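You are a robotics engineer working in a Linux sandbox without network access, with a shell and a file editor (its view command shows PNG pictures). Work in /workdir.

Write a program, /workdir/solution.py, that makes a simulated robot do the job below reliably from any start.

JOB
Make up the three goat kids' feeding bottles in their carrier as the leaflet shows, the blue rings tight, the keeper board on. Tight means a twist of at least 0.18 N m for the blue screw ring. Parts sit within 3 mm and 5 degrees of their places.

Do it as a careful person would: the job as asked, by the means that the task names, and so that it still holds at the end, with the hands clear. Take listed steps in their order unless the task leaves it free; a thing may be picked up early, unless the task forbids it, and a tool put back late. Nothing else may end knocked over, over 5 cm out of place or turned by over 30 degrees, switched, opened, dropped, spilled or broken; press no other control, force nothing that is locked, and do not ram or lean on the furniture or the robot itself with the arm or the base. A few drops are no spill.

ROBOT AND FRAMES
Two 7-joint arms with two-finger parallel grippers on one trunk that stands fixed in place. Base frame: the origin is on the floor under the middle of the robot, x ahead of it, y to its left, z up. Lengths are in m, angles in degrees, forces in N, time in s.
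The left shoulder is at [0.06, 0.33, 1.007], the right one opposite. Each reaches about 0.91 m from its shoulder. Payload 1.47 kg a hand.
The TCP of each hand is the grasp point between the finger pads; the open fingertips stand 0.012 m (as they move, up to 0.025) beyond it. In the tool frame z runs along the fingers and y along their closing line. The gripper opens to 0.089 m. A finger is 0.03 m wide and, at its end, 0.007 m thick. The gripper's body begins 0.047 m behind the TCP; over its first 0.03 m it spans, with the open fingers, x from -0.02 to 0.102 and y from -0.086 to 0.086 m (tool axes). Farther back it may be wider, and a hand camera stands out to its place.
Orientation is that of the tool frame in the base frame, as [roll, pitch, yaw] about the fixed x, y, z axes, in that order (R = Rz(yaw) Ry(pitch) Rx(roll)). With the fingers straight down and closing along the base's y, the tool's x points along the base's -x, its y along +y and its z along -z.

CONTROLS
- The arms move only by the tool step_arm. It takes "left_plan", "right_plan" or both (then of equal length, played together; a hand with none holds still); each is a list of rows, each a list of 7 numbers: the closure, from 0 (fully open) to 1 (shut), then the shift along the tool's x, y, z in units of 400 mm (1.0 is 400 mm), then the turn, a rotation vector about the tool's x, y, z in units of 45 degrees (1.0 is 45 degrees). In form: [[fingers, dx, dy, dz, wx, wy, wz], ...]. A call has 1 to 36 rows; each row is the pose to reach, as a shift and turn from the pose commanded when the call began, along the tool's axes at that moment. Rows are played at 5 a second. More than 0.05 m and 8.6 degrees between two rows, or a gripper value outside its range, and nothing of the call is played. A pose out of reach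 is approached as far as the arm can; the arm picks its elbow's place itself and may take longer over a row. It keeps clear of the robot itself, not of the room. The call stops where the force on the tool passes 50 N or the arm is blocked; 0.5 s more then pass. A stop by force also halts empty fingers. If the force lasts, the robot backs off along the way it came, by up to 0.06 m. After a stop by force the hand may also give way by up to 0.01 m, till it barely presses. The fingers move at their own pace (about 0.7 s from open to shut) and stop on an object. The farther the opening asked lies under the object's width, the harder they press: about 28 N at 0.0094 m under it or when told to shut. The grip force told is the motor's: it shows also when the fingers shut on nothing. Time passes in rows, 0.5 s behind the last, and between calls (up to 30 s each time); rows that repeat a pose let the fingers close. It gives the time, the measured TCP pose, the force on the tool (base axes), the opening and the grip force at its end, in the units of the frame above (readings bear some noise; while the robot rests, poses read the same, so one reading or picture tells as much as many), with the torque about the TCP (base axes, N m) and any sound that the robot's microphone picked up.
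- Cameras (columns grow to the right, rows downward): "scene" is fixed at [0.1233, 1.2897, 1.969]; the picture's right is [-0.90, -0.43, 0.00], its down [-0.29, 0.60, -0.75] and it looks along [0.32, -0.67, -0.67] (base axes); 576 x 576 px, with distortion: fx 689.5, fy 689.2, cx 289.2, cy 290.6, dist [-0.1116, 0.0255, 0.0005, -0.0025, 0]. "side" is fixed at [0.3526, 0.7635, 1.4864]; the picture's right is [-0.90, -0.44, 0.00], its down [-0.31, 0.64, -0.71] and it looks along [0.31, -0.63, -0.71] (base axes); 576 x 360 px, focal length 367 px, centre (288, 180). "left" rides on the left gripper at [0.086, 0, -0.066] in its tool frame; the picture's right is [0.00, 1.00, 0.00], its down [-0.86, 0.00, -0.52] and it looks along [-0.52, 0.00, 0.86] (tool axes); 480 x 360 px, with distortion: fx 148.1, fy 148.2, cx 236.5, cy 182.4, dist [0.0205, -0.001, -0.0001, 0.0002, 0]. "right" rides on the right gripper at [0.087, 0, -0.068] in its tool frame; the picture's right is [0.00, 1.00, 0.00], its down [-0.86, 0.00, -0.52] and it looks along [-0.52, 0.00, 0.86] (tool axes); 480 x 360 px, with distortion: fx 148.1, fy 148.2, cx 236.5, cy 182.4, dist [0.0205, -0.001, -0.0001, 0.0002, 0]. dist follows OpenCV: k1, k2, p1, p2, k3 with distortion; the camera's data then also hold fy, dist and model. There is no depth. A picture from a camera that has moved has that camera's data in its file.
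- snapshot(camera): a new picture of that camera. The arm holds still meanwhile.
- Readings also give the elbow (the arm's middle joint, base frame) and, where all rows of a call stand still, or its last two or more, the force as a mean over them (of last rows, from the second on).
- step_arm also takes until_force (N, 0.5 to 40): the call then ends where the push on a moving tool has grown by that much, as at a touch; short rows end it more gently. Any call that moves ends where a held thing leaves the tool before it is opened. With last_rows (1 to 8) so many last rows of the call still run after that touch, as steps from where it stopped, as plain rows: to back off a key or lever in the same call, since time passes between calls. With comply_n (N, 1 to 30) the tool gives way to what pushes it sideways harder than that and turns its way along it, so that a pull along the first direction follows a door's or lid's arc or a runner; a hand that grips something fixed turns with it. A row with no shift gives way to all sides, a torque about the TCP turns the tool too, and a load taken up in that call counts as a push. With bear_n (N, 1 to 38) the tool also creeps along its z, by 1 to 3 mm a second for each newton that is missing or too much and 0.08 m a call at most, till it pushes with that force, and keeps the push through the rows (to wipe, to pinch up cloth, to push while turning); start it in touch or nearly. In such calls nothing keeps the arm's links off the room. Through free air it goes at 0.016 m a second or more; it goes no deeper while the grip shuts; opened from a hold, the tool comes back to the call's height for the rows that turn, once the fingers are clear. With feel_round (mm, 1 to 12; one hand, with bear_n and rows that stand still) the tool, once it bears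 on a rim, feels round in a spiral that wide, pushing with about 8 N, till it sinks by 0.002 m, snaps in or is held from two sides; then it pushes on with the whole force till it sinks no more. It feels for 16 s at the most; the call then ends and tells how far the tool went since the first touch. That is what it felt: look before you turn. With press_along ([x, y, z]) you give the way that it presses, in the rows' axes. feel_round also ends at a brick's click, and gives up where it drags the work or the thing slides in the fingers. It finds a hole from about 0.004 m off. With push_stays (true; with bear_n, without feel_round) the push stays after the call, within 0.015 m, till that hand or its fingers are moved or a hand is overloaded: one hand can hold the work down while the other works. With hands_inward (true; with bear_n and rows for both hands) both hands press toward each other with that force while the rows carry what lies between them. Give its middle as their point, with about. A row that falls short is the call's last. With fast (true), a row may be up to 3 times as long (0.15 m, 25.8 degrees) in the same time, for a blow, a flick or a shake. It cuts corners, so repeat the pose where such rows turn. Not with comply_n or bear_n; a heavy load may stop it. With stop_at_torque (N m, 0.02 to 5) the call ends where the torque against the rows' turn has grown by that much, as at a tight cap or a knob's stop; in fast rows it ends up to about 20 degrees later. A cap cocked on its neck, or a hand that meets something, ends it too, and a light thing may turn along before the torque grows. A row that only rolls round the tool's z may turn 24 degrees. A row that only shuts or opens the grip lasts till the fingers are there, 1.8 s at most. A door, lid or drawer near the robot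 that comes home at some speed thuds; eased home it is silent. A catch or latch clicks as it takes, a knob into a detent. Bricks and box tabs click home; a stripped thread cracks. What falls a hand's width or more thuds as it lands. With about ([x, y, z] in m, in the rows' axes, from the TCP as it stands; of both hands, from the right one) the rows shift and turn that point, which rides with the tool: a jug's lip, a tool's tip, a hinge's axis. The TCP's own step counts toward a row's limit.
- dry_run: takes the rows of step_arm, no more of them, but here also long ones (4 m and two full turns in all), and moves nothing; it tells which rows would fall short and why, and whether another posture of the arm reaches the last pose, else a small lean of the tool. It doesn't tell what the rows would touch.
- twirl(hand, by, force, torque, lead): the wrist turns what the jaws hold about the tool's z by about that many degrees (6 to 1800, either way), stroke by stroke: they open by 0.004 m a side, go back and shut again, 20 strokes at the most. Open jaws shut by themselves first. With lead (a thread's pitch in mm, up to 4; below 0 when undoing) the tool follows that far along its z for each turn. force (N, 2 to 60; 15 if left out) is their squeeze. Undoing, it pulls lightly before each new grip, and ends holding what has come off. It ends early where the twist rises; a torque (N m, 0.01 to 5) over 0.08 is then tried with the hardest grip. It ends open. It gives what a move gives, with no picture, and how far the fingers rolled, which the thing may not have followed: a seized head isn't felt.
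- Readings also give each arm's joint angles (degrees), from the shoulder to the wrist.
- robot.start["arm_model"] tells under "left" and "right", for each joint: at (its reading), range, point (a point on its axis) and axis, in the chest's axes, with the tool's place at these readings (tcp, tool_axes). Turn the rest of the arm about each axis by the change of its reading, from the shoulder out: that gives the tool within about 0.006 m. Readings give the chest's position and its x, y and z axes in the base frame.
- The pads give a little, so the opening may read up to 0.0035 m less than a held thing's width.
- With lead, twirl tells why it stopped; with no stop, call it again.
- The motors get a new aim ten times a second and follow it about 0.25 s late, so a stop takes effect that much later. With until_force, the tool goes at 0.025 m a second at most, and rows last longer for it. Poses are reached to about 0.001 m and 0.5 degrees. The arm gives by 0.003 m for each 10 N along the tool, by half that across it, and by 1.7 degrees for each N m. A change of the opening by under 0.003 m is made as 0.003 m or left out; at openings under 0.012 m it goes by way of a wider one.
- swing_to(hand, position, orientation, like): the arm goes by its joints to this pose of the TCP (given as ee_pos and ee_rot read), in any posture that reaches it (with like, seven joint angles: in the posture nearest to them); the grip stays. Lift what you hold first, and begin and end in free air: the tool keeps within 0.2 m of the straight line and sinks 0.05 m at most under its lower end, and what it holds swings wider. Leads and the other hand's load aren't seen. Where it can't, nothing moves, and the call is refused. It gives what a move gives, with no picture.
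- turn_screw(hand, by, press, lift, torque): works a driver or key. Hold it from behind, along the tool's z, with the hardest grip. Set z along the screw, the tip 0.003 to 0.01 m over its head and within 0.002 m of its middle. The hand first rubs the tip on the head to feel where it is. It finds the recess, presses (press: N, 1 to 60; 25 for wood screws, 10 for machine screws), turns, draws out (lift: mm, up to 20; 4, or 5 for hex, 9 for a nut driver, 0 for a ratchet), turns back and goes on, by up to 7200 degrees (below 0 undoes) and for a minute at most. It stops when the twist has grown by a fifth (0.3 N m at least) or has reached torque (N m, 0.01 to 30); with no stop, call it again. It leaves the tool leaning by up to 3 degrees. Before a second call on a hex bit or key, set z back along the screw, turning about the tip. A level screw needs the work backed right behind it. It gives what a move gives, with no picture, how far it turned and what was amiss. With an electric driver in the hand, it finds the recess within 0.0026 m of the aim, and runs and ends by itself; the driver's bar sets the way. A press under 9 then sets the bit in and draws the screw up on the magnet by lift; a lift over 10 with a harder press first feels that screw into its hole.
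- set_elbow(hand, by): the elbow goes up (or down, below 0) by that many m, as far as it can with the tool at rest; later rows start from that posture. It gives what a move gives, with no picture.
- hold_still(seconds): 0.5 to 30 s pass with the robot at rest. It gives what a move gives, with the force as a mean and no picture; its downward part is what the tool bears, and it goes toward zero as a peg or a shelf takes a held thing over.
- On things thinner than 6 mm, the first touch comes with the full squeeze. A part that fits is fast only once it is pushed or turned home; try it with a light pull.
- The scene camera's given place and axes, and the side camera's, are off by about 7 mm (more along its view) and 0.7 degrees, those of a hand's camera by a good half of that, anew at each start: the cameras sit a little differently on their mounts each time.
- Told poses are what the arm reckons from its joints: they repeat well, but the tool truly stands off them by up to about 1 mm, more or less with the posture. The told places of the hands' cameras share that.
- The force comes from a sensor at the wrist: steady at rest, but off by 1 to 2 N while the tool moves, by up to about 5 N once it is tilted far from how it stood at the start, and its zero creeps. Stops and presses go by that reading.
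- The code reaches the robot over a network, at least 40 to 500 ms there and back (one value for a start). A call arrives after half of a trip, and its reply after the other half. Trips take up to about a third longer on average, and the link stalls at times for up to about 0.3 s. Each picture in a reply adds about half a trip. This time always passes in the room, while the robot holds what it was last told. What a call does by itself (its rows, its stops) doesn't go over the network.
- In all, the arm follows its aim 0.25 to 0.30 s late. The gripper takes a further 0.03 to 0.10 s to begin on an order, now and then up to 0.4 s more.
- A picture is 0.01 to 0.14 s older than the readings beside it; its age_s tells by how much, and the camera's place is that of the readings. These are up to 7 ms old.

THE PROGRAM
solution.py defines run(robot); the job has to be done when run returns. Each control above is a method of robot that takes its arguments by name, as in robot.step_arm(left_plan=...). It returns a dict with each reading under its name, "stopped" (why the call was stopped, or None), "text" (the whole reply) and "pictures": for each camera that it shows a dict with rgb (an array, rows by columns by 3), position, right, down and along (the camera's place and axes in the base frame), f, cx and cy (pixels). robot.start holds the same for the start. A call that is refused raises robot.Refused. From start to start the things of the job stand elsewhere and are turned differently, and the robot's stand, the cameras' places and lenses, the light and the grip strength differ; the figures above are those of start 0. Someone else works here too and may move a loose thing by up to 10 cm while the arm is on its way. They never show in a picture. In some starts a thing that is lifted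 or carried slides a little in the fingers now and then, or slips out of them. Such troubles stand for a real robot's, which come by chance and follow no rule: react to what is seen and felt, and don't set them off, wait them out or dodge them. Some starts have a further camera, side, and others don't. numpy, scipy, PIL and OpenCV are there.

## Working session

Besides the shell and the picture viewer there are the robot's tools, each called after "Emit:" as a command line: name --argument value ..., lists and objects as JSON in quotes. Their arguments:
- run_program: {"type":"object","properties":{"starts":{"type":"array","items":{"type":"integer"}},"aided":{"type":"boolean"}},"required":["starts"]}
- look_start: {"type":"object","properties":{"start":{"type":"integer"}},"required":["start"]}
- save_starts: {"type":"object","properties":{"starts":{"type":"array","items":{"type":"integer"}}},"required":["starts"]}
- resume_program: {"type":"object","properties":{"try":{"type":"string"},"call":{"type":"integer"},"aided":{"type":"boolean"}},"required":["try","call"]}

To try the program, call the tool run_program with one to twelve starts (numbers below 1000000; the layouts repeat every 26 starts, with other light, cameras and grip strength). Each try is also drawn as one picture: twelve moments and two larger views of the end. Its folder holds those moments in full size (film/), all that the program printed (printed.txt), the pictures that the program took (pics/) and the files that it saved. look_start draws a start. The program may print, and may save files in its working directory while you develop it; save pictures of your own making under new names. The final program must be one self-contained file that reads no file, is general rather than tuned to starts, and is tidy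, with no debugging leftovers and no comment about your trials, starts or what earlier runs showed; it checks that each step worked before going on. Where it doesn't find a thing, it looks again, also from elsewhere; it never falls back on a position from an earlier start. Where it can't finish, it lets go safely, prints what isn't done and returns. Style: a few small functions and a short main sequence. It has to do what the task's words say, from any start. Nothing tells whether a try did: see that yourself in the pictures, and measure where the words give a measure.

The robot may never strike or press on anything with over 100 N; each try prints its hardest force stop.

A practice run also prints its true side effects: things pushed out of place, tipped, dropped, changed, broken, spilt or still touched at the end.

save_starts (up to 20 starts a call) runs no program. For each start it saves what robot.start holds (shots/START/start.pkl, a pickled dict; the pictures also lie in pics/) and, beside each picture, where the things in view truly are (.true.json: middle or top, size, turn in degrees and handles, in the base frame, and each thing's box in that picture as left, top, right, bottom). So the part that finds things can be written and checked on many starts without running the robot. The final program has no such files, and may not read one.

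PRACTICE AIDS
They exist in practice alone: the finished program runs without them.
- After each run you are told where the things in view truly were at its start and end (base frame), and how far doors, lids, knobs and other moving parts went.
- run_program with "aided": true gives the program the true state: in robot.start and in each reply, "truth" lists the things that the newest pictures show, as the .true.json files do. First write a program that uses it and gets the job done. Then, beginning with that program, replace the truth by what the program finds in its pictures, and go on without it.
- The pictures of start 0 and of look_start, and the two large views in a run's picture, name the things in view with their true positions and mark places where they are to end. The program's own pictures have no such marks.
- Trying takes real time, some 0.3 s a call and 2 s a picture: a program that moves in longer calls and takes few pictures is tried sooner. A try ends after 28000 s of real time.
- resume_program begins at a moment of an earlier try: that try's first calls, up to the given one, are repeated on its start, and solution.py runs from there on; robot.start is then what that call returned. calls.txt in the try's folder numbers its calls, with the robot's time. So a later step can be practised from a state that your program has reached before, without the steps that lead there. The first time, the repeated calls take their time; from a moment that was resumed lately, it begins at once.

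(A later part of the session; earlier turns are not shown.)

Emit:
run_program --starts '[1,12,20,21,22,25]' --aided true

```text
start 1: the program ran to its end; ended at 546 s after 396 calls; force stops 0; side effects: none; picture: runs/035_start1/film.png
truly, at the start (base frame, m): wooden bottle carrier middle [0.75, 0.152, 0.807], turned -97.0 degrees; square feeding bottle middle [0.625, 0.331, 0.799], turned -77.0 degrees; yellow flow valve middle [0.652, -0.133, 0.751], turned -82.0 degrees; red rubber teat middle [0.668, -0.068, 0.764], turned -86.0 degrees; square feeding bottle middle [0.661, 0.528, 0.799], turned -60.0 degrees; yellow flow valve middle [0.582, -0.092, 0.751], turned -123.0 degrees; red rubber teat middle [0.739, -0.176, 0.764], turned -96.0 degrees; square feeding bottle middle [0.746, 0.366, 0.799], turned -94.0 degrees; yellow flow valve middle [0.586, -0.217, 0.751], turned -80.0 degrees; red rubber teat middle [0.655, -0.191, 0.764], turned -92.0 degrees; dark keeper board middle [0.571, 0.125, 0.746], turned -83.0 degrees; blue screw ring middle [0.764, -0.061, 0.751], turned 30.0 degrees; blue screw ring middle [0.866, -0.152, 0.751], turned 3.0 degrees; blue screw ring middle [0.741, -0.251, 0.751], turned -7.0 degrees
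truly, at the end (base frame, m): wooden bottle carrier middle [0.75, 0.152, 0.807], turned -97.0 degrees; square feeding bottle middle [0.739, 0.069, 0.814], turned -97.0 degrees; yellow flow valve middle [0.652, -0.133, 0.751], turned -82.0 degrees; red rubber teat middle [0.668, -0.068, 0.764], turned -86.0 degrees; square feeding bottle middle [0.638, 0.197, 0.768], turned 178.0 degrees; yellow flow valve middle [0.582, -0.092, 0.751], turned -123.0 degrees; red rubber teat middle [0.739, -0.176, 0.764], turned -96.0 degrees; square feeding bottle middle [0.749, 0.152, 0.814], turned -97.0 degrees; yellow flow valve middle [0.586, -0.217, 0.751], turned -80.0 degrees; red rubber teat middle [0.655, -0.191, 0.764], turned -92.0 degrees; dark keeper board middle [0.57, 0.125, 0.746], turned -82.0 degrees; blue screw ring middle [0.764, -0.061, 0.751], turned 30.0 degrees; blue screw ring middle [0.866, -0.152, 0.751], turned 3.0 degrees; blue screw ring middle [0.741, -0.251, 0.751], turned -7.0 degrees

start 12: the program ran to its end; ended at 1131 s after 562 calls; force stops 0; side effects: none; picture: runs/035_start12/film.png
truly, at the start (base frame, m): wooden bottle carrier middle [0.735, 0.137, 0.807], turned -81.0 degrees; square feeding bottle middle [0.618, 0.389, 0.799], turned -55.0 degrees; yellow flow valve middle [0.57, -0.011, 0.751], turned -86.0 degrees; red rubber teat middle [0.662, -0.068, 0.764], turned -111.0 degrees; square feeding bottle middle [0.574, 0.495, 0.799], turned -85.0 degrees; yellow flow valve middle [0.562, -0.111, 0.751], turned -89.0 degrees; red rubber teat middle [0.689, -0.133, 0.764], turned -93.0 degrees; square feeding bottle middle [0.715, 0.394, 0.799], turned -100.0 degrees; yellow flow valve middle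 [0.627, -0.131, 0.751], turned -57.0 degrees; red rubber teat middle [0.676, -0.244, 0.764], turned -87.0 degrees; dark keeper board middle [0.569, 0.175, 0.746], turned -94.0 degrees; blue screw ring middle [0.772, -0.075, 0.751], turned 12.0 degrees; blue screw ring middle [0.891, -0.132, 0.751], turned -32.0 degrees; blue screw ring middle [0.746, -0.218, 0.751], turned 2.0 degrees
truly, at the end (base frame, m): wooden bottle carrier middle [0.735, 0.137, 0.807], turned -81.0 degrees; square feeding bottle middle [0.734, 0.138, 0.814], turned -82.0 degrees; yellow flow valve middle [0.57, -0.011, 0.751], turned -86.0 degrees; red rubber teat middle [0.662, -0.068, 0.764], turned -111.0 degrees; square feeding bottle middle [0.748, 0.055, 0.814], turned -81.0 degrees; yellow flow valve middle [0.562, -0.111, 0.751], turned -89.0 degrees; red rubber teat middle [0.689, -0.133, 0.764], turned -93.0 degrees; square feeding bottle middle [0.884, 0.419, 0.766], turned 3.0 degrees; yellow flow valve middle [0.627, -0.131, 0.751], turned -57.0 degrees; red rubber teat middle [0.676, -0.244, 0.764], turned -87.0 degrees; dark keeper board middle [0.569, 0.175, 0.746], turned -94.0 degrees; blue screw ring middle [0.772, -0.075, 0.751], turned 12.0 degrees; blue screw ring middle [0.891, -0.132, 0.751], turned -32.0 degrees; blue screw ring middle [0.746, -0.218, 0.751], turned 2.0 degrees

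start 20: the program ran to its end; ended at 583 s after 291 calls; force stops 0; side effects: none; picture: runs/035_start20/film.png
truly, at the start (base frame, m): wooden bottle carrier middle [0.675, 0.158, 0.807], turned -89.0 degrees; square feeding bottle middle [0.606, 0.36, 0.799], turned -74.0 degrees; yellow flow valve middle [0.565, -0.064, 0.751], turned -78.0 degrees; red rubber teat middle [0.673, -0.069, 0.764], turned -100.0 degrees; square feeding bottle middle [0.573, 0.497, 0.799], turned -101.0 degrees; yellow flow valve middle [0.547, -0.136, 0.751], turned -108.0 degrees; red rubber teat middle [0.728, -0.165, 0.764], turned -86.0 degrees; square feeding bottle middle [0.715, 0.381, 0.799], turned -54.0 degrees; yellow flow valve middle [0.606, -0.168, 0.751], turned -90.0 degrees; red rubber teat middle [0.666, -0.15, 0.764], turned -102.0 degrees; dark keeper board middle [0.576, 0.141, 0.746], turned -91.0 degrees; blue screw ring middle [0.804, -0.004, 0.751], turned -9.0 degrees; blue screw ring middle [0.756, -0.07, 0.751], turned -5.0 degrees; blue screw ring middle [0.734, -0.242, 0.751], turned 6.0 degrees
truly, at the end (base frame, m): wooden bottle carrier middle [0.675, 0.158, 0.807], turned -89.0 degrees; square feeding bottle middle [0.678, 0.074, 0.814], turned -89.0 degrees; yellow flow valve middle [0.565, -0.064, 0.751], turned -78.0 degrees; red rubber teat middle [0.673, -0.069, 0.764], turned -100.0 degrees; square feeding bottle middle [0.675, 0.158, 0.814], turned -88.0 degrees; yellow flow valve middle [0.547, -0.136, 0.751], turned -108.0 degrees; red rubber teat middle [0.728, -0.165, 0.764], turned -86.0 degrees; square feeding bottle middle [0.69, 0.341, 0.766], turned -23.0 degrees; yellow flow valve middle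 [0.606, -0.168, 0.751], turned -90.0 degrees; red rubber teat middle [0.666, -0.15, 0.764], turned -102.0 degrees; dark keeper board middle [0.576, 0.141, 0.746], turned -91.0 degrees; blue screw ring middle [0.804, -0.004, 0.751], turned -9.0 degrees; blue screw ring middle [0.756, -0.07, 0.751], turned -5.0 degrees; blue screw ring middle [0.734, -0.242, 0.751], turned 6.0 degrees

start 21: the program ran to its end; ended at 842 s after 429 calls; force stops 0; side effects: pw bottle on the floor; picture: runs/035_start21/film.png
truly, at the start (base frame, m): wooden bottle carrier middle [0.691, 0.148, 0.807], turned -87.0 degrees; square feeding bottle middle [0.561, 0.369, 0.799], turned -98.0 degrees; yellow flow valve middle [0.569, -0.069, 0.751], turned -104.0 degrees; red rubber teat middle [0.681, -0.04, 0.764], turned -105.0 degrees; square feeding bottle middle [0.63, 0.53, 0.799], turned -85.0 degrees; yellow flow valve middle [0.648, -0.11, 0.751], turned -101.0 degrees; red rubber teat middle [0.709, -0.129, 0.764], turned -94.0 degrees; square feeding bottle middle [0.642, 0.436, 0.799], turned -66.0 degrees; yellow flow valve middle [0.577, -0.165, 0.751], turned -96.0 degrees; red rubber teat middle [0.703, -0.234, 0.764], turned -58.0 degrees; dark keeper board middle [0.572, 0.15, 0.746], turned -86.0 degrees; blue screw ring middle [0.81, -0.019, 0.751], turned -15.0 degrees; blue screw ring middle [0.767, -0.103, 0.751], turned 7.0 degrees; blue screw ring middle [0.856, -0.22, 0.751], turned 22.0 degrees
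truly, at the end (base frame, m): wooden bottle carrier middle [0.691, 0.148, 0.807], turned -87.0 degrees; square feeding bottle middle [0.691, 0.147, 0.814], turned -87.0 degrees; yellow flow valve middle [0.569, -0.069, 0.751], turned -104.0 degrees; red rubber teat middle [0.681, -0.04, 0.764], turned -105.0 degrees; square feeding bottle middle [0.398, 0.324, 0.026], turned 12.0 degrees; yellow flow valve middle [0.648, -0.11, 0.751], turned -101.0 degrees; red rubber teat middle [0.709, -0.129, 0.764], turned -94.0 degrees; square feeding bottle middle [0.695, 0.064, 0.814], turned -87.0 degrees; yellow flow valve middle [0.577, -0.165, 0.751], turned -96.0 degrees; red rubber teat middle [0.703, -0.234, 0.764], turned -58.0 degrees; dark keeper board middle [0.572, 0.15, 0.746], turned -86.0 degrees; blue screw ring middle [0.81, -0.019, 0.751], turned -15.0 degrees; blue screw ring middle [0.767, -0.103, 0.751], turned 7.0 degrees; blue screw ring middle [0.856, -0.22, 0.751], turned 22.0 degrees

start 22: the program ran to its end; ended at 447 s after 203 calls; force stops 0; side effects: none; picture: runs/035_start22/film.png
truly, at the start (base frame, m): wooden bottle carrier middle [0.729, 0.139, 0.807], turned -68.0 degrees; square feeding bottle middle [0.683, 0.345, 0.799], turned -88.0 degrees; yellow flow valve middle [0.586, -0.054, 0.751], turned -106.0 degrees; red rubber teat middle [0.652, -0.073, 0.764], turned -82.0 degrees; square feeding bottle middle [0.596, 0.453, 0.799], turned -63.0 degrees; yellow flow valve middle [0.553, -0.144, 0.751], turned -116.0 degrees; red rubber teat middle [0.666, -0.132, 0.764], turned -75.0 degrees; square feeding bottle middle [0.731, 0.452, 0.799], turned -58.0 degrees; yellow flow valve middle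 [0.592, -0.239, 0.751], turned -100.0 degrees; red rubber teat middle [0.687, -0.214, 0.764], turned -120.0 degrees; dark keeper board middle [0.589, 0.177, 0.746], turned -89.0 degrees; blue screw ring middle [0.747, -0.083, 0.751], turned -16.0 degrees; blue screw ring middle [0.858, -0.081, 0.751], turned 29.0 degrees; blue screw ring middle [0.781, -0.168, 0.751], turned -26.0 degrees
truly, at the end (base frame, m): wooden bottle carrier middle [0.729, 0.139, 0.807], turned -68.0 degrees; square feeding bottle middle [0.728, 0.139, 0.814], turned 112.0 degrees; yellow flow valve middle [0.586, -0.054, 0.751], turned -106.0 degrees; red rubber teat middle [0.652, -0.073, 0.764], turned -82.0 degrees; square feeding bottle middle [0.76, 0.061, 0.814], turned -68.0 degrees; yellow flow valve middle [0.553, -0.144, 0.751], turned -116.0 degrees; red rubber teat middle [0.666, -0.132, 0.764], turned -75.0 degrees; square feeding bottle middle [0.794, 0.219, 0.766], turned -60.0 degrees; yellow flow valve middle [0.592, -0.239, 0.751], turned -100.0 degrees; red rubber teat middle [0.687, -0.214, 0.764], turned -120.0 degrees; dark keeper board middle [0.589, 0.177, 0.746], turned -89.0 degrees; blue screw ring middle [0.747, -0.083, 0.751], turned -16.0 degrees; blue screw ring middle [0.858, -0.081, 0.751], turned 29.0 degrees; blue screw ring middle [0.781, -0.168, 0.751], turned -26.0 degrees

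start 25: the program ran to its end; ended at 652 s after 358 calls; force stops 0; side effects: none; picture: runs/035_start25/film.png
truly, at the start (base frame, m): wooden bottle carrier middle [0.695, 0.15, 0.807], turned -94.0 degrees; square feeding bottle middle [0.568, 0.4, 0.799], turned -86.0 degrees; yellow flow valve middle [0.587, -0.033, 0.751], turned -57.0 degrees; red rubber teat middle [0.666, -0.039, 0.764], turned -54.0 degrees; square feeding bottle middle [0.656, 0.525, 0.799], turned -79.0 degrees; yellow flow valve middle [0.683, -0.181, 0.751], turned -106.0 degrees; red rubber teat middle [0.649, -0.118, 0.764], turned -97.0 degrees; square feeding bottle middle [0.674, 0.388, 0.799], turned -54.0 degrees; yellow flow valve middle [0.587, -0.121, 0.751], turned -94.0 degrees; red rubber teat middle [0.762, -0.244, 0.764], turned -79.0 degrees; dark keeper board middle [0.569, 0.179, 0.746], turned -87.0 degrees; blue screw ring middle [0.75, -0.072, 0.751], turned -10.0 degrees; blue screw ring middle [0.847, -0.091, 0.751], turned -22.0 degrees; blue screw ring middle [0.778, -0.171, 0.751], turned -19.0 degrees
truly, at the end (base frame, m): wooden bottle carrier middle [0.695, 0.15, 0.807], turned -94.0 degrees; square feeding bottle middle [0.694, 0.15, 0.814], turned -5.0 degrees; yellow flow valve middle [0.587, -0.033, 0.751], turned -57.0 degrees; red rubber teat middle [0.666, -0.039, 0.764], turned -54.0 degrees; square feeding bottle middle [0.689, 0.066, 0.814], turned -93.0 degrees; yellow flow valve middle [0.683, -0.181, 0.751], turned -106.0 degrees; red rubber teat middle [0.649, -0.118, 0.764], turned -97.0 degrees; square feeding bottle middle [0.7, 0.234, 0.814], turned -95.0 degrees; yellow flow valve middle [0.587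, -0.121, 0.751], turned -94.0 degrees; red rubber teat middle [0.762, -0.244, 0.764], turned -79.0 degrees; dark keeper board middle [0.569, 0.179, 0.746], turned -87.0 degrees; blue screw ring middle [0.75, -0.072, 0.751], turned -10.0 degrees; blue screw ring middle [0.847, -0.091, 0.751], turned -22.0 degrees; blue screw ring middle [0.778, -0.171, 0.751], turned -19.0 degrees
```

```bash
cd /workdir; dev/falls 035
```

```text
== runs/035_start1
FALL b row 1 [];S b tilt0/0;DONE b;FALL b row 2 [([0.696, 0.45, 0.766], 90)];S b tilt90/89;DONE b;UNSEEN b tilt90/90;UNSEEN b tilt90/91;UNSEEN b tilt90/89;UNSEEN b tilt90/91;UNSEEN b tilt90/89;UNSEEN b tilt90/90;TROUBLE in make_room there is no room to grip a b;UNSEEN b tilt90/91;UNSEEN b tilt90/89;TROUBLE in make_room there is no room to grip a b;UNSEEN b tilt90/89;UNSEEN b tilt90/91;UNSEEN b tilt90/89;TROUBLE in make_room there is no room to grip a b;UNSEEN b tilt90/90;UNSEEN b tilt90/89;TROUBLE in make_room there is no room to grip a b;UNSEEN b tilt90/89;put [0.756 0.399 0.858];S b tilt0/0;FALL b row 5 [([0.638, 0.197, 0.768], 88)];S b tilt88/89;

== runs/035_start12
FALL b row 6 [([0.56, 0.153, 0.778], 90)];S b tilt90/91;DONE b;FALL b row 4 [([0.56, 0.153, 0.778], 90), ([0.851, 0.53, 0.766], 90)];S b tilt90/90;UNSEEN b tilt90/89;S b tilt90/89;put [0.594 0.422 0.866];S b tilt0/0;DONE b;put [0.647 0.406 0.847];S b tilt90/85;put [0.782 0.422 0.86 ];S b tilt0/0;FALL b row 3 [([0.884, 0.419, 0.766], 90)];TROUBLE in search a b is lost;UNSEEN b tilt90/0;TROUBLE in search a b is lost;UNSEEN b tilt90/0;TROUBLE in search a b is lost;UNSEEN b tilt90/0;S b tilt0/89;TROUBLE in make_room there is no room to grip a b;TROUBLE gave up there is no room to grip a b;

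== runs/035_start20
FALL b row 4 [([0.807, 0.45, 0.766], 90)];S b tilt90/89;DONE b;FALL b row 1 [([0.656, 0.556, 0.773], 90), ([0.807, 0.45, 0.766], 90)];S b tilt90/90;put [0.771 0.58  0.86 ];S b tilt0/0;DONE b;put [0.639 0.383 0.853];S b tilt90/88;put [0.776 0.38  0.86 ];S b tilt0/0;FALL b row 2 [([0.69, 0.341, 0.766], 90)];S b tilt90/89;TROUBLE in make_room there is no room to grip a b;TROUBLE gave up there is no room to grip a b;

== runs/035_start21
FALL b row 6 [];S b tilt0/0;DONE b;FALL b row 2 [];S b tilt0/0;DONE b;FALL b row 6 [([0.398, 0.324, 0.026], 90)];TROUBLE in search a b is lost;UNSEEN b tilt0/0;TROUBLE in search a b is lost;UNSEEN b tilt0/0;TROUBLE in search a b is lost;UNSEEN b tilt0/0;TROUBLE in search a b is lost;TROUBLE gave up a b is lost;

== runs/035_start22
FALL b row 5 [([0.794, 0.219, 0.766], 90)];S b tilt0/0;DONE b;UNSEEN b tilt0/0;S b tilt90/86;TROUBLE in make_room there is no room to grip a b;FALL b row 5 [([0.532, 0.381, 0.766], 90), ([0.794, 0.219, 0.766], 90)];S b tilt90/91;put [0.593 0.421 0.866];S b tilt0/0;DONE b;TROUBLE in make_room there is no room to grip a b;TROUBLE gave up there is no room to grip a b;

== runs/035_start25
FALL b row 4 [([0.839, 0.328, 0.766], 90)];S b tilt90/88;DONE b;FALL b row 3 [([0.712, 0.405, 0.766], 90), ([0.839, 0.328, 0.766], 90)];S b tilt90/89;put [0.593 0.423 0.858];S b tilt0/0;DONE b;put [0.62  0.427 0.854];S b tilt90/87;put [0.783 0.441 0.86 ];S b tilt0/0;FALL b row 6 [([0.548, 0.411, 0.766], 90)];S b tilt90/89;put [0.593 0.422 0.866];S b tilt0/0;DONE b;
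```

```bash
cd /workdir && ls && ls src dev && wc -l src/*.py
```

```text
__pycache__
dev
pics
runs
shots
solution.py
src
start0
tmp
dev:
acc.py
base.py
brief
drops.py
drops2.py
drops3.py
e1.py
e2.py
e3.py
e3lib.py
e4.py
e4lib.py
e5.py
e6.py
falls
harness.py
lg
mk
mont.py
moves.py
prof.py
shape.py
show.py
t1.py
t10.py
t11.py
t12.py
t13.py
t14.py
t15.py
t16.py
t17.py
t18.py
t19.py
t2.py
t20.py
t21.py
t22.py
t23.py
t3.py
t4.py
t5.py
t6.py
t7.py
t8.py
t9.py
vlib.py
x1.py
x2.py
x3.py
x4.py
x5.py
x6.py
x7.py
x8.py
x9.py

src:
a_head.py
b_shapes.py
c_view.py
d_find.py
e_arm.py
f_plan.py
g_job.py
   16 src/a_head.py
  107 src/b_shapes.py
  159 src/c_view.py
  125 src/d_find.py
  120 src/e_arm.py
   78 src/f_plan.py
  478 src/g_job.py
 1083 total
```

```bash
cd /workdir && cat src/a_head.py src/b_shapes.py src/c_view.py
```

```text
"""Make up three feeding bottles in their carrier: bottles, valves, teats, rings, keeper board.

Things are found by colour in the hand cameras and measured by fitting their outlines to edges.
The left arm assembles; the right arm passes it whatever it cannot take itself.
"""
import copy
from contextlib import suppress
from itertools import product

import cv2
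import numpy as np
from scipy.spatial import cKDTree
from scipy.spatial.transform import Rotation

UP = np.array([0.0, 0.0, 1.0])
TABLE, TABLE_EDGE = 0.74, 0.5


# ---------------------------------------------------------------- shapes

def disc(radius, z, x=0.0):
    a = np.linspace(0, 2 * np.pi, 32, endpoint=False)
    return np.column_stack([x + radius * np.cos(a), radius * np.sin(a), np.full(32, z)])


def slab(half_x, half_y, z, x=0.0, corner=0.0002):
    """A rectangle with rounded corners."""
    a = np.radians([q + d for q in (0, 90, 180, 270) for d in (0.01, 30, 60, 89.99)])
    xs = np.sign(np.cos(a)) * (half_x - corner) + corner * np.cos(a)
    ys = np.sign(np.sin(a)) * (half_y - corner) + corner * np.sin(a)
    return np.column_stack([x + xs, ys, np.full(16, z)])


SMALL = ('valve', 'teat', 'ring')
POCKETS, POSTS = (-0.084, 0.0, 0.084), (-0.128, 0.128)
# Height of each part's foot over the carrier's when it is home.
SEATS = {'bottle': .015, 'valve': .125, 'teat': .135, 'ring': .119, 'board': .116}
# Convex pieces of each kind, as stacks of outlines over the middle of its foot.
SOLIDS = {
    'bottle': [[slab(.026, .026, .004, corner=.0083), slab(.026, .026, .0874, corner=.0083), disc(.0217, .097)],
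               [disc(.0177, .097), disc(.0177, .118)]],
    'valve': [[disc(.0175, .0083), disc(.0175, .0102)], [disc(.008, .0102), disc(.007, .0225)],
              [disc(.0144, 0), disc(.0144, .0083)]],
    'teat': [[disc(.017, 0), disc(.017, .004)], [disc(.011, .004), disc(.011, .018), disc(.0065, .0296)],
             [disc(.006, .0296), disc(.0062, .043), disc(.0035, .0478)]],
    'ring': [[disc(.0214, 0), disc(.0214, .022)]],
    'board': [[slab(.1423, .0296, .011)]],
    'carrier': [[slab(.1418, .0389, .003), slab(.1418, .0389, .0522)]]
    + [[disc(.0096, .0522, x), disc(.0096, .1164, x)] for x in POSTS],
    'leaflet': [[slab(.209, .008, 0) - (0, .0875, 0)], [slab(.21, .0965, 0)],
                [slab(.21, .001, 0) - (0, .0955, 0), slab(.21, .001, .265) + (0, .028, 0)]]}
# Rims of the openings in their tops.
OPENINGS = {'bottle': [disc(.0147, .118)], 'ring': [disc(.0112, .022)],
            'board': [disc(.024, .011, x) for x in POCKETS],
            'carrier': [slab(.0266, .0268, .0495, x) for x in POCKETS]}
# CHANNEL is the mix of red, green and blue in which a kind stands out.
# HUE is its log(red / green) and log(blue / green), and how far a pixel may be off them.
CHANNEL = {'bottle': (0, 0, 1), 'valve': (.5, .5, -1), 'teat': (1, -1, 0), 'ring': (-.5, -.5, 1),
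           'board': (1, -1, 0), 'carrier': (1, 0, -1), 'leaflet': (2, -2, 0)}
HUE = {'bottle': (.17, .11, .06), 'valve': (.29, -.52, .28), 'teat': (.92, .01, .28), 'ring': (-.16, .51, .28),
       'board': (.49, .04, .14), 'carrier': (.4, -.16, .14), 'leaflet': (.21, .08, .1)}
YAWS = {'bottle': range(-125, -45, 15), 'board': range(-180, 0, 4), 'carrier': range(-180, 0, 4),
        'leaflet': range(-130, -49, 4)}


class Thing:
    """A part, with the middle of its foot and its axes in the base frame.

    The carrier's load lists the parts fitted so far, each as its kind and its place along the carrier."""

    def __init__(self, kind, p, yaw=0.0, load=()):
        self.kind, self.p, self.R, self.load = kind, np.array(p, float), turn_about(UP, yaw), list(load)

    @property
    def yaw(self):
        return heading_of(self.R)

    @property
    def tilt(self):
        return np.degrees(np.arccos(np.clip(self.R[2, 2], -1, 1)))

    @property
    def pointing(self):
        """The heading toward which its top is tilted."""
        return np.degrees(np.arctan2(self.R[1, 2], self.R[0, 2]))

    @property
    def upright(self):
        return self.tilt < 20

    def at(self, points):
        return self.p + np.asarray(points) @ self.R.T

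    @property
    def corners(self):
        return self.at(np.vstack([outline for stack in SOLIDS[self.kind] for outline in stack]))

    @property
    def middle(self):
        return (self.corners.min(0) + self.corners.max(0)) / 2

    def seated(self, kind, x):
        return Thing(kind, self.at((x, 0, SEATS[kind])), self.yaw)

    def bears(self, thing):
        return np.all(abs((thing.middle - self.p) @ self.R)[:2] < (0.14, 0.04))

    @property
    def riders(self):
        return [self.seated(*entry) for entry in self.load]


def turn_about(axis, degrees):
    return Rotation.from_rotvec(axis * degrees, degrees=True).as_matrix()


def heading_of(R):
    return np.degrees(np.arctan2(R[1, 0], R[0, 0]))


def fingertip(opening):
    """How far the fingertips stand beyond the TCP."""
    return 0.055 * np.sqrt(1 - (0.64 - (0.089 - opening) / 0.11) ** 2) - 0.0302


# ---------------------------------------------------------------- pictures

class View:
    """A picture of a hand camera, in colours relative to the green table's.

    mount is the camera's shift and turn on its bracket."""

    def __init__(self, picture, mount, p, R, opening):
        self.picture, self.mount, self.p, self.R, self.opening = picture, mount, p, R, opening
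        rgb = cv2.GaussianBlur(picture['rgb'].astype(np.float32), (0, 0), 0.7)
        greenness = rgb[..., 1] - np.maximum(rgb[..., 0], rgb[..., 2])
        self.rgb = rgb / np.median(rgb[greenness >= np.percentile(greenness, 88)], 0)
        self.told_axes = np.array([picture['right'], picture['down'], picture['along']])

    def coloured_like(self, kind):
        red, green, blue = np.log(self.rgb + 0.03).transpose(2, 0, 1)
        u, v, tolerance = HUE[kind]
        bright = green > (-0.3 if kind == 'bottle' else -3)
        return np.float32(bright & (np.hypot(red - green - u, blue - green - v) < tolerance))

    @property
    def eye(self):
        return self.picture['position'] + self.mount[:3] @ self.told_axes

    def project(self, points):
        pic = self.picture
        d = (points - self.eye) @ (self.told_axes.T @ Rotation.from_rotvec(self.mount[3:]).as_matrix())
        x, y = (np.clip(d[..., k] / np.maximum(d[..., 2], 1e-3), -2.5, 2.5) for k in (0, 1))
        k1, k2, p1, p2, k3 = pic['dist']
        r = x * x + y * y
        grow = 1 + r * (k1 + r * (k2 + r * k3))
        return np.stack([pic['cx'] + pic['f'] * (x * grow + 2 * p1 * x * y + p2 * (r + 2 * x * x)),
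                         pic['cy'] + pic['fy'] * (y * grow + 2 * p2 * x * y + p1 * (r + 2 * y * y))], -1)

    def hull(self, points):
        """The points that make up the outline of a convex piece, and their pixels."""
        pixels = self.project(points).astype(np.float32)
        order = cv2.convexHull(pixels, returnPoints=False)[:, 0]
        return points[order], pixels[order]

    def paint(self, image, points, value):
        cv2.fillConvexPoly(image, np.int32(self.hull(points)[1] * 16), value, shift=4)

    def cover(self, things):
        """For each pixel, the height of the tallest known thing in it; the gripper counts as infinite."""
        image = np.zeros(self.rgb.shape[:2], np.float32)
        pieces = [t.at(np.vstack(s)) for t in things for s in SOLIDS[t.kind]]
        for points in sorted(pieces, key=lambda s: s[:, 2].max()):
            self.paint(image, points, float(points[:, 2].max()))
        inner, tip = self.opening / 2, fingertip(self.opening)
        for side in (-1, 1):
            pad = [(x, side * (inner + y), tip + z) for x in (-.015, .015)
                   for y, z in ((0, 0), (.007, 0), (.0085, -.008), (0, -.045), (.0085, -.045))]
            link = [(x, side * y, z) for x in (-.016, .016) for y, z in (
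                (inner + .004, tip - .036), (inner + .017, tip - .036), (.02, -.06), (.3 * inner + .055, -.06))]
            for piece in (pad, link):
                self.paint(image, self.p + np.array(piece) @ self.R.T, 9.0)
        image[288:] = 9.0
        return cv2.dilate(image, np.ones((3, 3)))


def sample(image, pixels, outside=0.0):
    shape = pixels.shape[:-1] + image.shape[2:]
    if not pixels.size:
        return np.zeros(shape)
    grid = np.float32(pixels).reshape(len(pixels), -1, 2)
    return cv2.remap(image, grid, None, cv2.INTER_LINEAR, borderValue=(outside,) * 3).reshape(shape)


def trace(view, points):
    """Places about 2 pixels apart on a convex piece's outline, with their outward normals."""
    corners, pixels = view.hull(points)
    steps = np.roll(pixels, -1, 0) - pixels
    lengths = np.hypot(*steps.T) + 1e-6
    run = np.concatenate([[0], np.cumsum(lengths)])
    along = np.arange(0, run[-1], max(2.0, run[-1] / 300))
    k = np.searchsorted(run, along, 'right') - 1
    share = ((along - run[k]) / lengths[k])[:, None]
    places = corners[k] + share * (np.roll(corners, -1, 0) - corners)[k]
    return places, np.column_stack([steps[k, 1], -steps[k, 0]]) / lengths[k, None]


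def outlines(view, thing, cover):
    """Places on the thing's visible edges, and the normals that point off it."""
    pieces = [trace(view, thing.at(np.vstack(s))) for s in SOLIDS[thing.kind]]
    places, normals = map(np.vstack, zip(*pieces))
    pixels, owner = view.project(places), np.repeat(range(len(pieces)), [len(n) for _, n in pieces])
    outer = np.all([(owner == k) | ((pixels @ n.T - (pixels[owner == k] * n).sum(1)).max(1) >= 0)
                    for k, (_, n) in enumerate(pieces)], 0)
    places, normals = places[outer], normals[outer]
    for rim in OPENINGS.get(thing.kind, []):
        more, outward = trace(view, thing.at(rim))
        places, normals = np.vstack([places, more]), np.vstack([normals, -outward])
    visible = sample(cover, view.project(places), 9.0) < places[:, 2] + 0.001
    return places[visible], normals[visible]


def edge_offsets(view, places, normals, kind, reach):
    """How far along each normal the picture's nearest strong edge lies (NaN for none)."""
    steps = np.arange(-reach - 1, reach + 1.1, 0.5)
    pixels = view.project(places)[:, None] + normals[:, None] * steps[:, None]
    profile = sample(view.rgb, pixels, np.nan) @ CHANNEL[kind]
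    drop = np.nan_to_num(profile[:, :-2] - profile[:, 2:])
    before, here, after = drop[:, :-2], drop[:, 1:-1], drop[:, 2:]
    steps = steps[2:-2]
    peaks = np.where((here >= before) & (here > after) & (here > 0.03), here, 0)
    best = np.arange(len(places)), np.argmax(peaks / (1 + (steps / reach) ** 2), 1)
    shift = 0.25 * (after - before)[best] / np.maximum((2 * here - before - after)[best], 1e-6)
    return np.where(peaks[best] > 0, steps[best[1]] + shift, np.nan)


def edge_equations(view, thing, cover, reach, pivot):
    """Edge offsets (in pixels or mm, whichever is coarser), and their slopes by pose and mount."""
    places, normals = outlines(view, thing, cover)
    if not len(places):
        return np.zeros((0, 13))
    slopes = view.project(places + 1e-4 * np.eye(3)[:, None]) - view.project(places)
    g = (slopes * normals).sum(-1).T / 1e-4
    rows = np.column_stack([edge_offsets(view, places, normals, thing.kind, reach), g, np.cross(places - pivot, g),
                            -g @ view.told_axes.T, -np.cross(places - view.eye, g) @ view.told_axes.T])
    return rows / np.maximum(1, np.linalg.norm(g, axis=1) / 1000)[:, None]


# How far a fit may expect to shift (m) and turn (rad) a thing.
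STANDING = (.05, .05, 1e-5, 1e-5, 1e-5, .5)
LYING = (.02, .02, .003, .2, .2, .5)
IN_HAND = (.0015, .0015, .005, .02, .02, .02)
ON_SEAT = (.004, .004, .006, .05, .05, .2)


def fit(things, views, others=(), freedom=STANDING, mount=False, reaches=(6, 4, 3, 2, 2, 2)):
    """Move the things (and the camera's mount) until their outlines lie on edges.

    Sets each thing's support: the share of its visible outline that met an edge."""
    size = 6 * len(things) + 6
    spread = np.concatenate([np.tile(freedom, len(things)), np.repeat([.004, .007] if mount else [1e-6] * 2, 3)])
    moved = np.zeros(size)
    for reach in reaches:
        normal, right = np.diag(spread ** -2.0), -moved / spread ** 2
        for k, thing in enumerate(things):
            riders = thing.riders
            scene = [*things, *others, *riders]
            rows = np.vstack([edge_equations(v, part, v.cover([t for t in scene if t is not part]), reach, thing.p)
                              for v in views for part in (thing, *riders)])
            thing.seen = len(rows)
            rows = rows[np.isfinite(rows[:, 0])]
            thing.support = np.clip(1.75 - abs(rows[:, 0]), 0, 1).sum() / max(thing.seen, 20)
            weighted = rows[:, 1:].T / (1 + (3 * rows[:, 0] / reach) ** 2)
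            index = np.r_[6 * k:6 * k + 6, size - 6:size]
            normal[np.ix_(index, index)] += weighted @ rows[:, 1:]
            right[index] += weighted @ rows[:, 0]
        step = np.linalg.solve(normal, right)
        moved += step
        for thing, change in zip(things, step.reshape(-1, 6)):
            thing.p, thing.R = thing.p + change[:3], Rotation.from_rotvec(change[3:]).as_matrix() @ thing.R
        if mount:
            views[0].mount += step[-6:]
```

```bash
cd /workdir && cat src/d_find.py src/e_arm.py
```

```text
FAIR, GOOD = 0.6, 0.8
# Tilts at which parts can rest on the table by themselves.
RESTS = {'bottle': (0, 90), 'valve': (0, 69, 134), 'teat': (0, 106), 'ring': (0, 90, 180)}
CELL = 0.004
GRID = np.stack(np.meshgrid(np.arange(0.42, 1.25, CELL), np.arange(-0.55, 0.8, CELL), indexing='ij'), -1)


def colour_map(kinds, views, known, z):
    """For each grid cell at this height, the share of the views in which it has one of the kinds' colours."""
    places = np.dstack([GRID, np.full(GRID.shape[:2], z)])
    votes, seen = 0.03, 0.1
    for view in views:
        pixels = view.project(places)
        free = sample(view.cover(known), pixels, 9.0) < z
        coloured = np.max([view.coloured_like(kind) for kind in kinds], 0)
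        votes, seen = votes + free * sample(coloured, pixels), seen + free
    return np.float32(votes / seen)


def stencil(outline, yaw, openings=()):
    half = int(np.hypot(*outline[:, :2].T).max() / CELL) + 5
    image = np.zeros((2 * half + 1,) * 2, np.float32)
    for value, rim in [(1.0, outline)] + [(0.0, rim) for rim in openings]:
        cells = (rim @ turn_about(UP, yaw).T)[:, 1::-1] / CELL + half
        cv2.fillConvexPoly(image, np.int32(cells * 16), value, shift=4)
    return image


def candidates(kind, views, known, count, load=(), fallen=False):
    """The places on the table where the kind's colour best fills its shape, and no more than that."""
    layers, yaws, scores = SOLIDS[kind][0], YAWS.get(kind, [0]), []
    if fallen and kind == 'bottle':
        layers, yaws = [slab(.057, .026, .026)], range(0, 180, 10)
    maps = [colour_map({kind, *(k for k, _ in load)}, views, known, TABLE + o[0, 2]) for o in layers]
    for yaw in yaws:
        score = 0
        for outline, image in zip(layers, maps):
            inside = stencil(outline, yaw, OPENINGS[kind] if kind == 'board' else ())
            around = cv2.dilate(inside, np.ones((7, 7))) - cv2.dilate(inside, np.ones((3, 3)))
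            score = score + cv2.filter2D(image, -1, inside / inside.sum() - 0.6 * around / around.sum())
        scores.append(score / len(layers))
    best, found = np.max(scores, 0) * (GRID[..., 0] > (0.75 if kind == 'leaflet' else 0.5)), []
    while len(found) < count and best.max() > 0.2:
        cell = np.unravel_index(best.argmax(), best.shape)
        found.append(Thing(kind, [*GRID[cell], TABLE], yaws[np.argmax([s[cell] for s in scores])]))
        best[np.linalg.norm(GRID - GRID[cell], axis=2) < 0.035] = 0
    return found


def measure(thing, views, others, **options):
    """A copy of the thing, moved to where the pictures show it. Its support tells how well they do."""
    trial = copy.copy(thing)
    fit([trial], views, others, **options)
    return trial


def is_new(thing, known):
    return all(np.linalg.norm(thing.middle - t.middle) > 0.02 for t in known if t.kind == thing.kind)


def find(kind, views, known, count=1, load=()):
    """Things of this kind that stand on the table and are not among the known ones."""
    found = []
    shifts = (*POCKETS, -0.015, 0.015) if kind in ('carrier', 'board') else (0,)
    turns = (0, -30, 30) if kind == 'bottle' else (0,)
    for guess in candidates(kind, views, known, count + 3, load) if count else ():
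        thing = max((measure(Thing(kind, guess.at((x, 0, 0)), guess.yaw + turn, load), views, known + found,
                             reaches=(10, 6, 4, 3, 2, 2)) for x in shifts for turn in turns), key=lambda t: t.support)
        if kind == 'bottle':
            thing.R = turn_about(UP, (thing.yaw + 135) % 90 - 135)
        if thing.support > FAIR and is_new(thing, known + found):
            found.append(thing)
        if len(found) == count:
            break
    return found


def lying(kind, place, pointing, tilt, roll=0):
    """A part that lies on the table at this place, rolled about its own axis."""
    thing = Thing(kind, place)
    thing.R = Rotation.from_euler('ZYZ', (pointing, tilt, roll), degrees=True).as_matrix()
    thing.p -= (*(thing.middle - thing.p)[:2], thing.corners[:, 2].min() - TABLE)
    return thing


def fallen_poses(guess):
    """The ways in which a part may lie or lean near the guessed place."""
    if guess.kind == 'bottle':
        ways = product((-.02, -.01, 0, .01, .02), (0, 180), (0, 45))
        return [lying('bottle', guess.at((x, 0, 0)), guess.yaw + turn, 90, roll) for x, turn, roll in ways]
    return [lying(guess.kind, guess.p, *way) for way in product(range(0, 360, 45), (30, *RESTS[guess.kind][1:]))]


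def find_lost(thing, views, known):
    """The best match for a thing that may stand, lie or lean anywhere; None if there is none."""
    kind = thing.kind
    found = [] if kind in SMALL else find(kind, views, known, load=thing.load)
    for guess in candidates(kind, views, known, 2, fallen=True) if kind in RESTS else ():
        nearest = sorted(views, key=lambda view: np.linalg.norm(view.eye - guess.p))[:5]
        trials = [measure(fallen, nearest, known, freedom=LYING) for fallen in fallen_poses(guess)]
        found += [t for t in trials if not t.upright or t.p[2] > TABLE + 0.008]
        found += [measure(guess, nearest, known)] if kind in SMALL else []
    return max((t for t in found if t.support > FAIR and t.seen > 50 and is_new(t, known)), default=None,
               key=lambda t: t.support + 0.1 * any(abs(t.tilt - rest) < 8 for rest in RESTS.get(kind, ())))


def locate(thing, views, others):
    """Update the thing's pose: near its place if it shows well there, else wherever it shows best."""
    best = measure(thing, views, others, freedom=STANDING if thing.upright else LYING)
    if thing.upright and (best.support < GOOD or np.linalg.norm(best.p - thing.p) > 0.004):
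        best = max([best, *find(thing.kind, views, others, load=thing.load)], key=lambda t: t.support)
    if best.support > FAIR:
        thing.p, thing.R = best.p, best.R
    return best.support > FAIR


def follow(thing, views, others):
    """Update the pose of a thing at the side of the pictures, only if they show plainly that it was moved."""
    here = measure(thing, views, others, reaches=(4, 2))
    if here.seen > 30 and here.support < 0.4:
        for found in find(thing.kind, views, others, load=thing.load):
            if found.support > GOOD and found.seen > 30:
                thing.p, thing.R = found.p, found.R


# ---------------------------------------------------------------- arms

class Trouble(Exception):
    """A step did not work."""


def pose(heading, lean):
    """Tool axes: the fingers lean from straight down toward the heading, the camera on the far side."""
    return turn_about(UP, heading) @ turn_about(np.array([0, 1, 0]), -lean) @ np.diag([1.0, -1.0, -1.0])


def ahead(heading):
    return turn_about(UP, heading)[:, 0]


class Arm:
    def __init__(self, robot, side):
        self.robot, self.side, self.sign = robot, side, 1 if side == 'left' else -1
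        self.shoulder = np.array([0.06, 0.33 * self.sign, 1.007])
        self.mount, self.closure, self.width, self.held = np.zeros(6), 0.0, 0.0, None
        self.read(robot.start)

    def read(self, reply):
        self.p, self.force, self.moment = (
            np.array(reply[f'{self.side}_{name}']) for name in ('ee_pos', 'wrist_force', 'moment'))
        self.R = Rotation.from_euler('xyz', reply[f'{self.side}_ee_rot'], degrees=True).as_matrix()
        self.opening, self.stopped = reply[f'{self.side}_opening'], reply.get('stopped')
        if self.held:
            self.held.p, self.held.R = self.p + self.R @ self.held_p, self.R @ self.held_R

    def call(self, control, **arguments):
        try:
            self.read(getattr(self.robot, control)(**arguments))
        except self.robot.Refused as refusal:
            raise Trouble(f'the {self.side} arm refused a move: {refusal}') from None

    @property
    def heading(self):
        return heading_of(self.R)

    @property
    def lean(self):
        return np.degrees(np.arcsin(self.R[2, 0]))

    @property
    def gripping(self):
        return 0.6 * self.width < self.opening < self.width + 0.004

    def hold(self, thing):
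        self.held, self.held_p, self.held_R = thing, self.R.T @ (thing.p - self.p), self.R.T @ thing.R

    def bearing(self, p):
        return np.degrees(np.arctan2(*(p - self.shoulder)[1::-1]))

    def spare_reach(self, p, R):
        wrist = p - 0.247 * R[:, 2] - self.shoulder
        along = wrist @ R[:, 2]
        return 0.649 - np.hypot(along, np.linalg.norm(wrist - along * R[:, 2]) - 0.076)

    def within_reach(self, p, R):
        while self.spare_reach(p, R) < 0.003:
            p = p - 0.001 * ahead(self.bearing(p))
        return p

    def play(self, way, step=0.04, turn=8.0, **options):
        """Go through the poses in turn. Returns why the arm stopped early, if it did."""
        poses, p0, R0 = [], self.p, self.R
        for p, R in way:
            spin = Rotation.from_matrix(R @ R0.T).as_rotvec(degrees=True)
            count = int(max(np.linalg.norm(p - p0) / step, np.linalg.norm(spin) / turn) + 0.999) or 1
            poses += [(p0 + (p - p0) * s, turn_about(spin, s) @ R0) for s in np.arange(1, count + 1) / count]
            p0, R0 = p, R
        for first in range(0, len(poses), 36):
            rows = [[self.closure, *self.R.T @ (self.within_reach(p, R) - self.p) / 0.4,
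                     *Rotation.from_matrix(self.R.T @ R).as_rotvec(degrees=True) / 45]
                    for p, R in poses[first:first + 36]]
            self.call('step_arm', **{f'{self.side}_plan': np.array(rows).tolist()}, **options)
            if self.stopped:
                break
        return self.stopped

    def move(self, *way, **options):
        """Move through free air."""
        if self.play([*way, way[-1]], **options):
            raise Trouble(f'the {self.side} arm stopped: {self.stopped}')
        if np.linalg.norm(self.within_reach(*way[-1]) - self.p) > 0.008:
            raise Trouble(f'the {self.side} arm fell short')

    def settle(self, p, R):
        for _ in range(3):
            if np.linalg.norm(self.within_reach(p, R) - self.p) > 0.0005:
                self.move((p, R), step=0.02)

    def rise(self, by):
        self.move((self.p + UP * by, self.R))

    def jaws(self, width):
        self.closure = float(np.clip(1 - width / 0.089, 0, 1))
        self.call('step_arm', **{f'{self.side}_plan': [[self.closure, 0, 0, 0, 0, 0, 0]]})

    def grip(self, width):
        """Shut the jaws. Returns whether they stopped on something of this width."""
        self.width = width
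        self.jaws(0)
        return self.gripping

    def rest(self):
        self.call('hold_still', seconds=0.5)

    def swing(self, p, R):
        """Go to a pose with the elbow up and the wrist untwisted."""
        angles = Rotation.from_matrix(R).as_euler('xyz', degrees=True)
        self.call('swing_to', hand=self.side, position=p.tolist(), orientation=angles.tolist(),
                  like=[0, 10, 0, 90, 0, 60, 0])

    def look(self):
        picture = self.robot.snapshot(camera=self.side)['pictures'][self.side]
        return View(picture, self.mount, self.p, self.R, self.opening)
```

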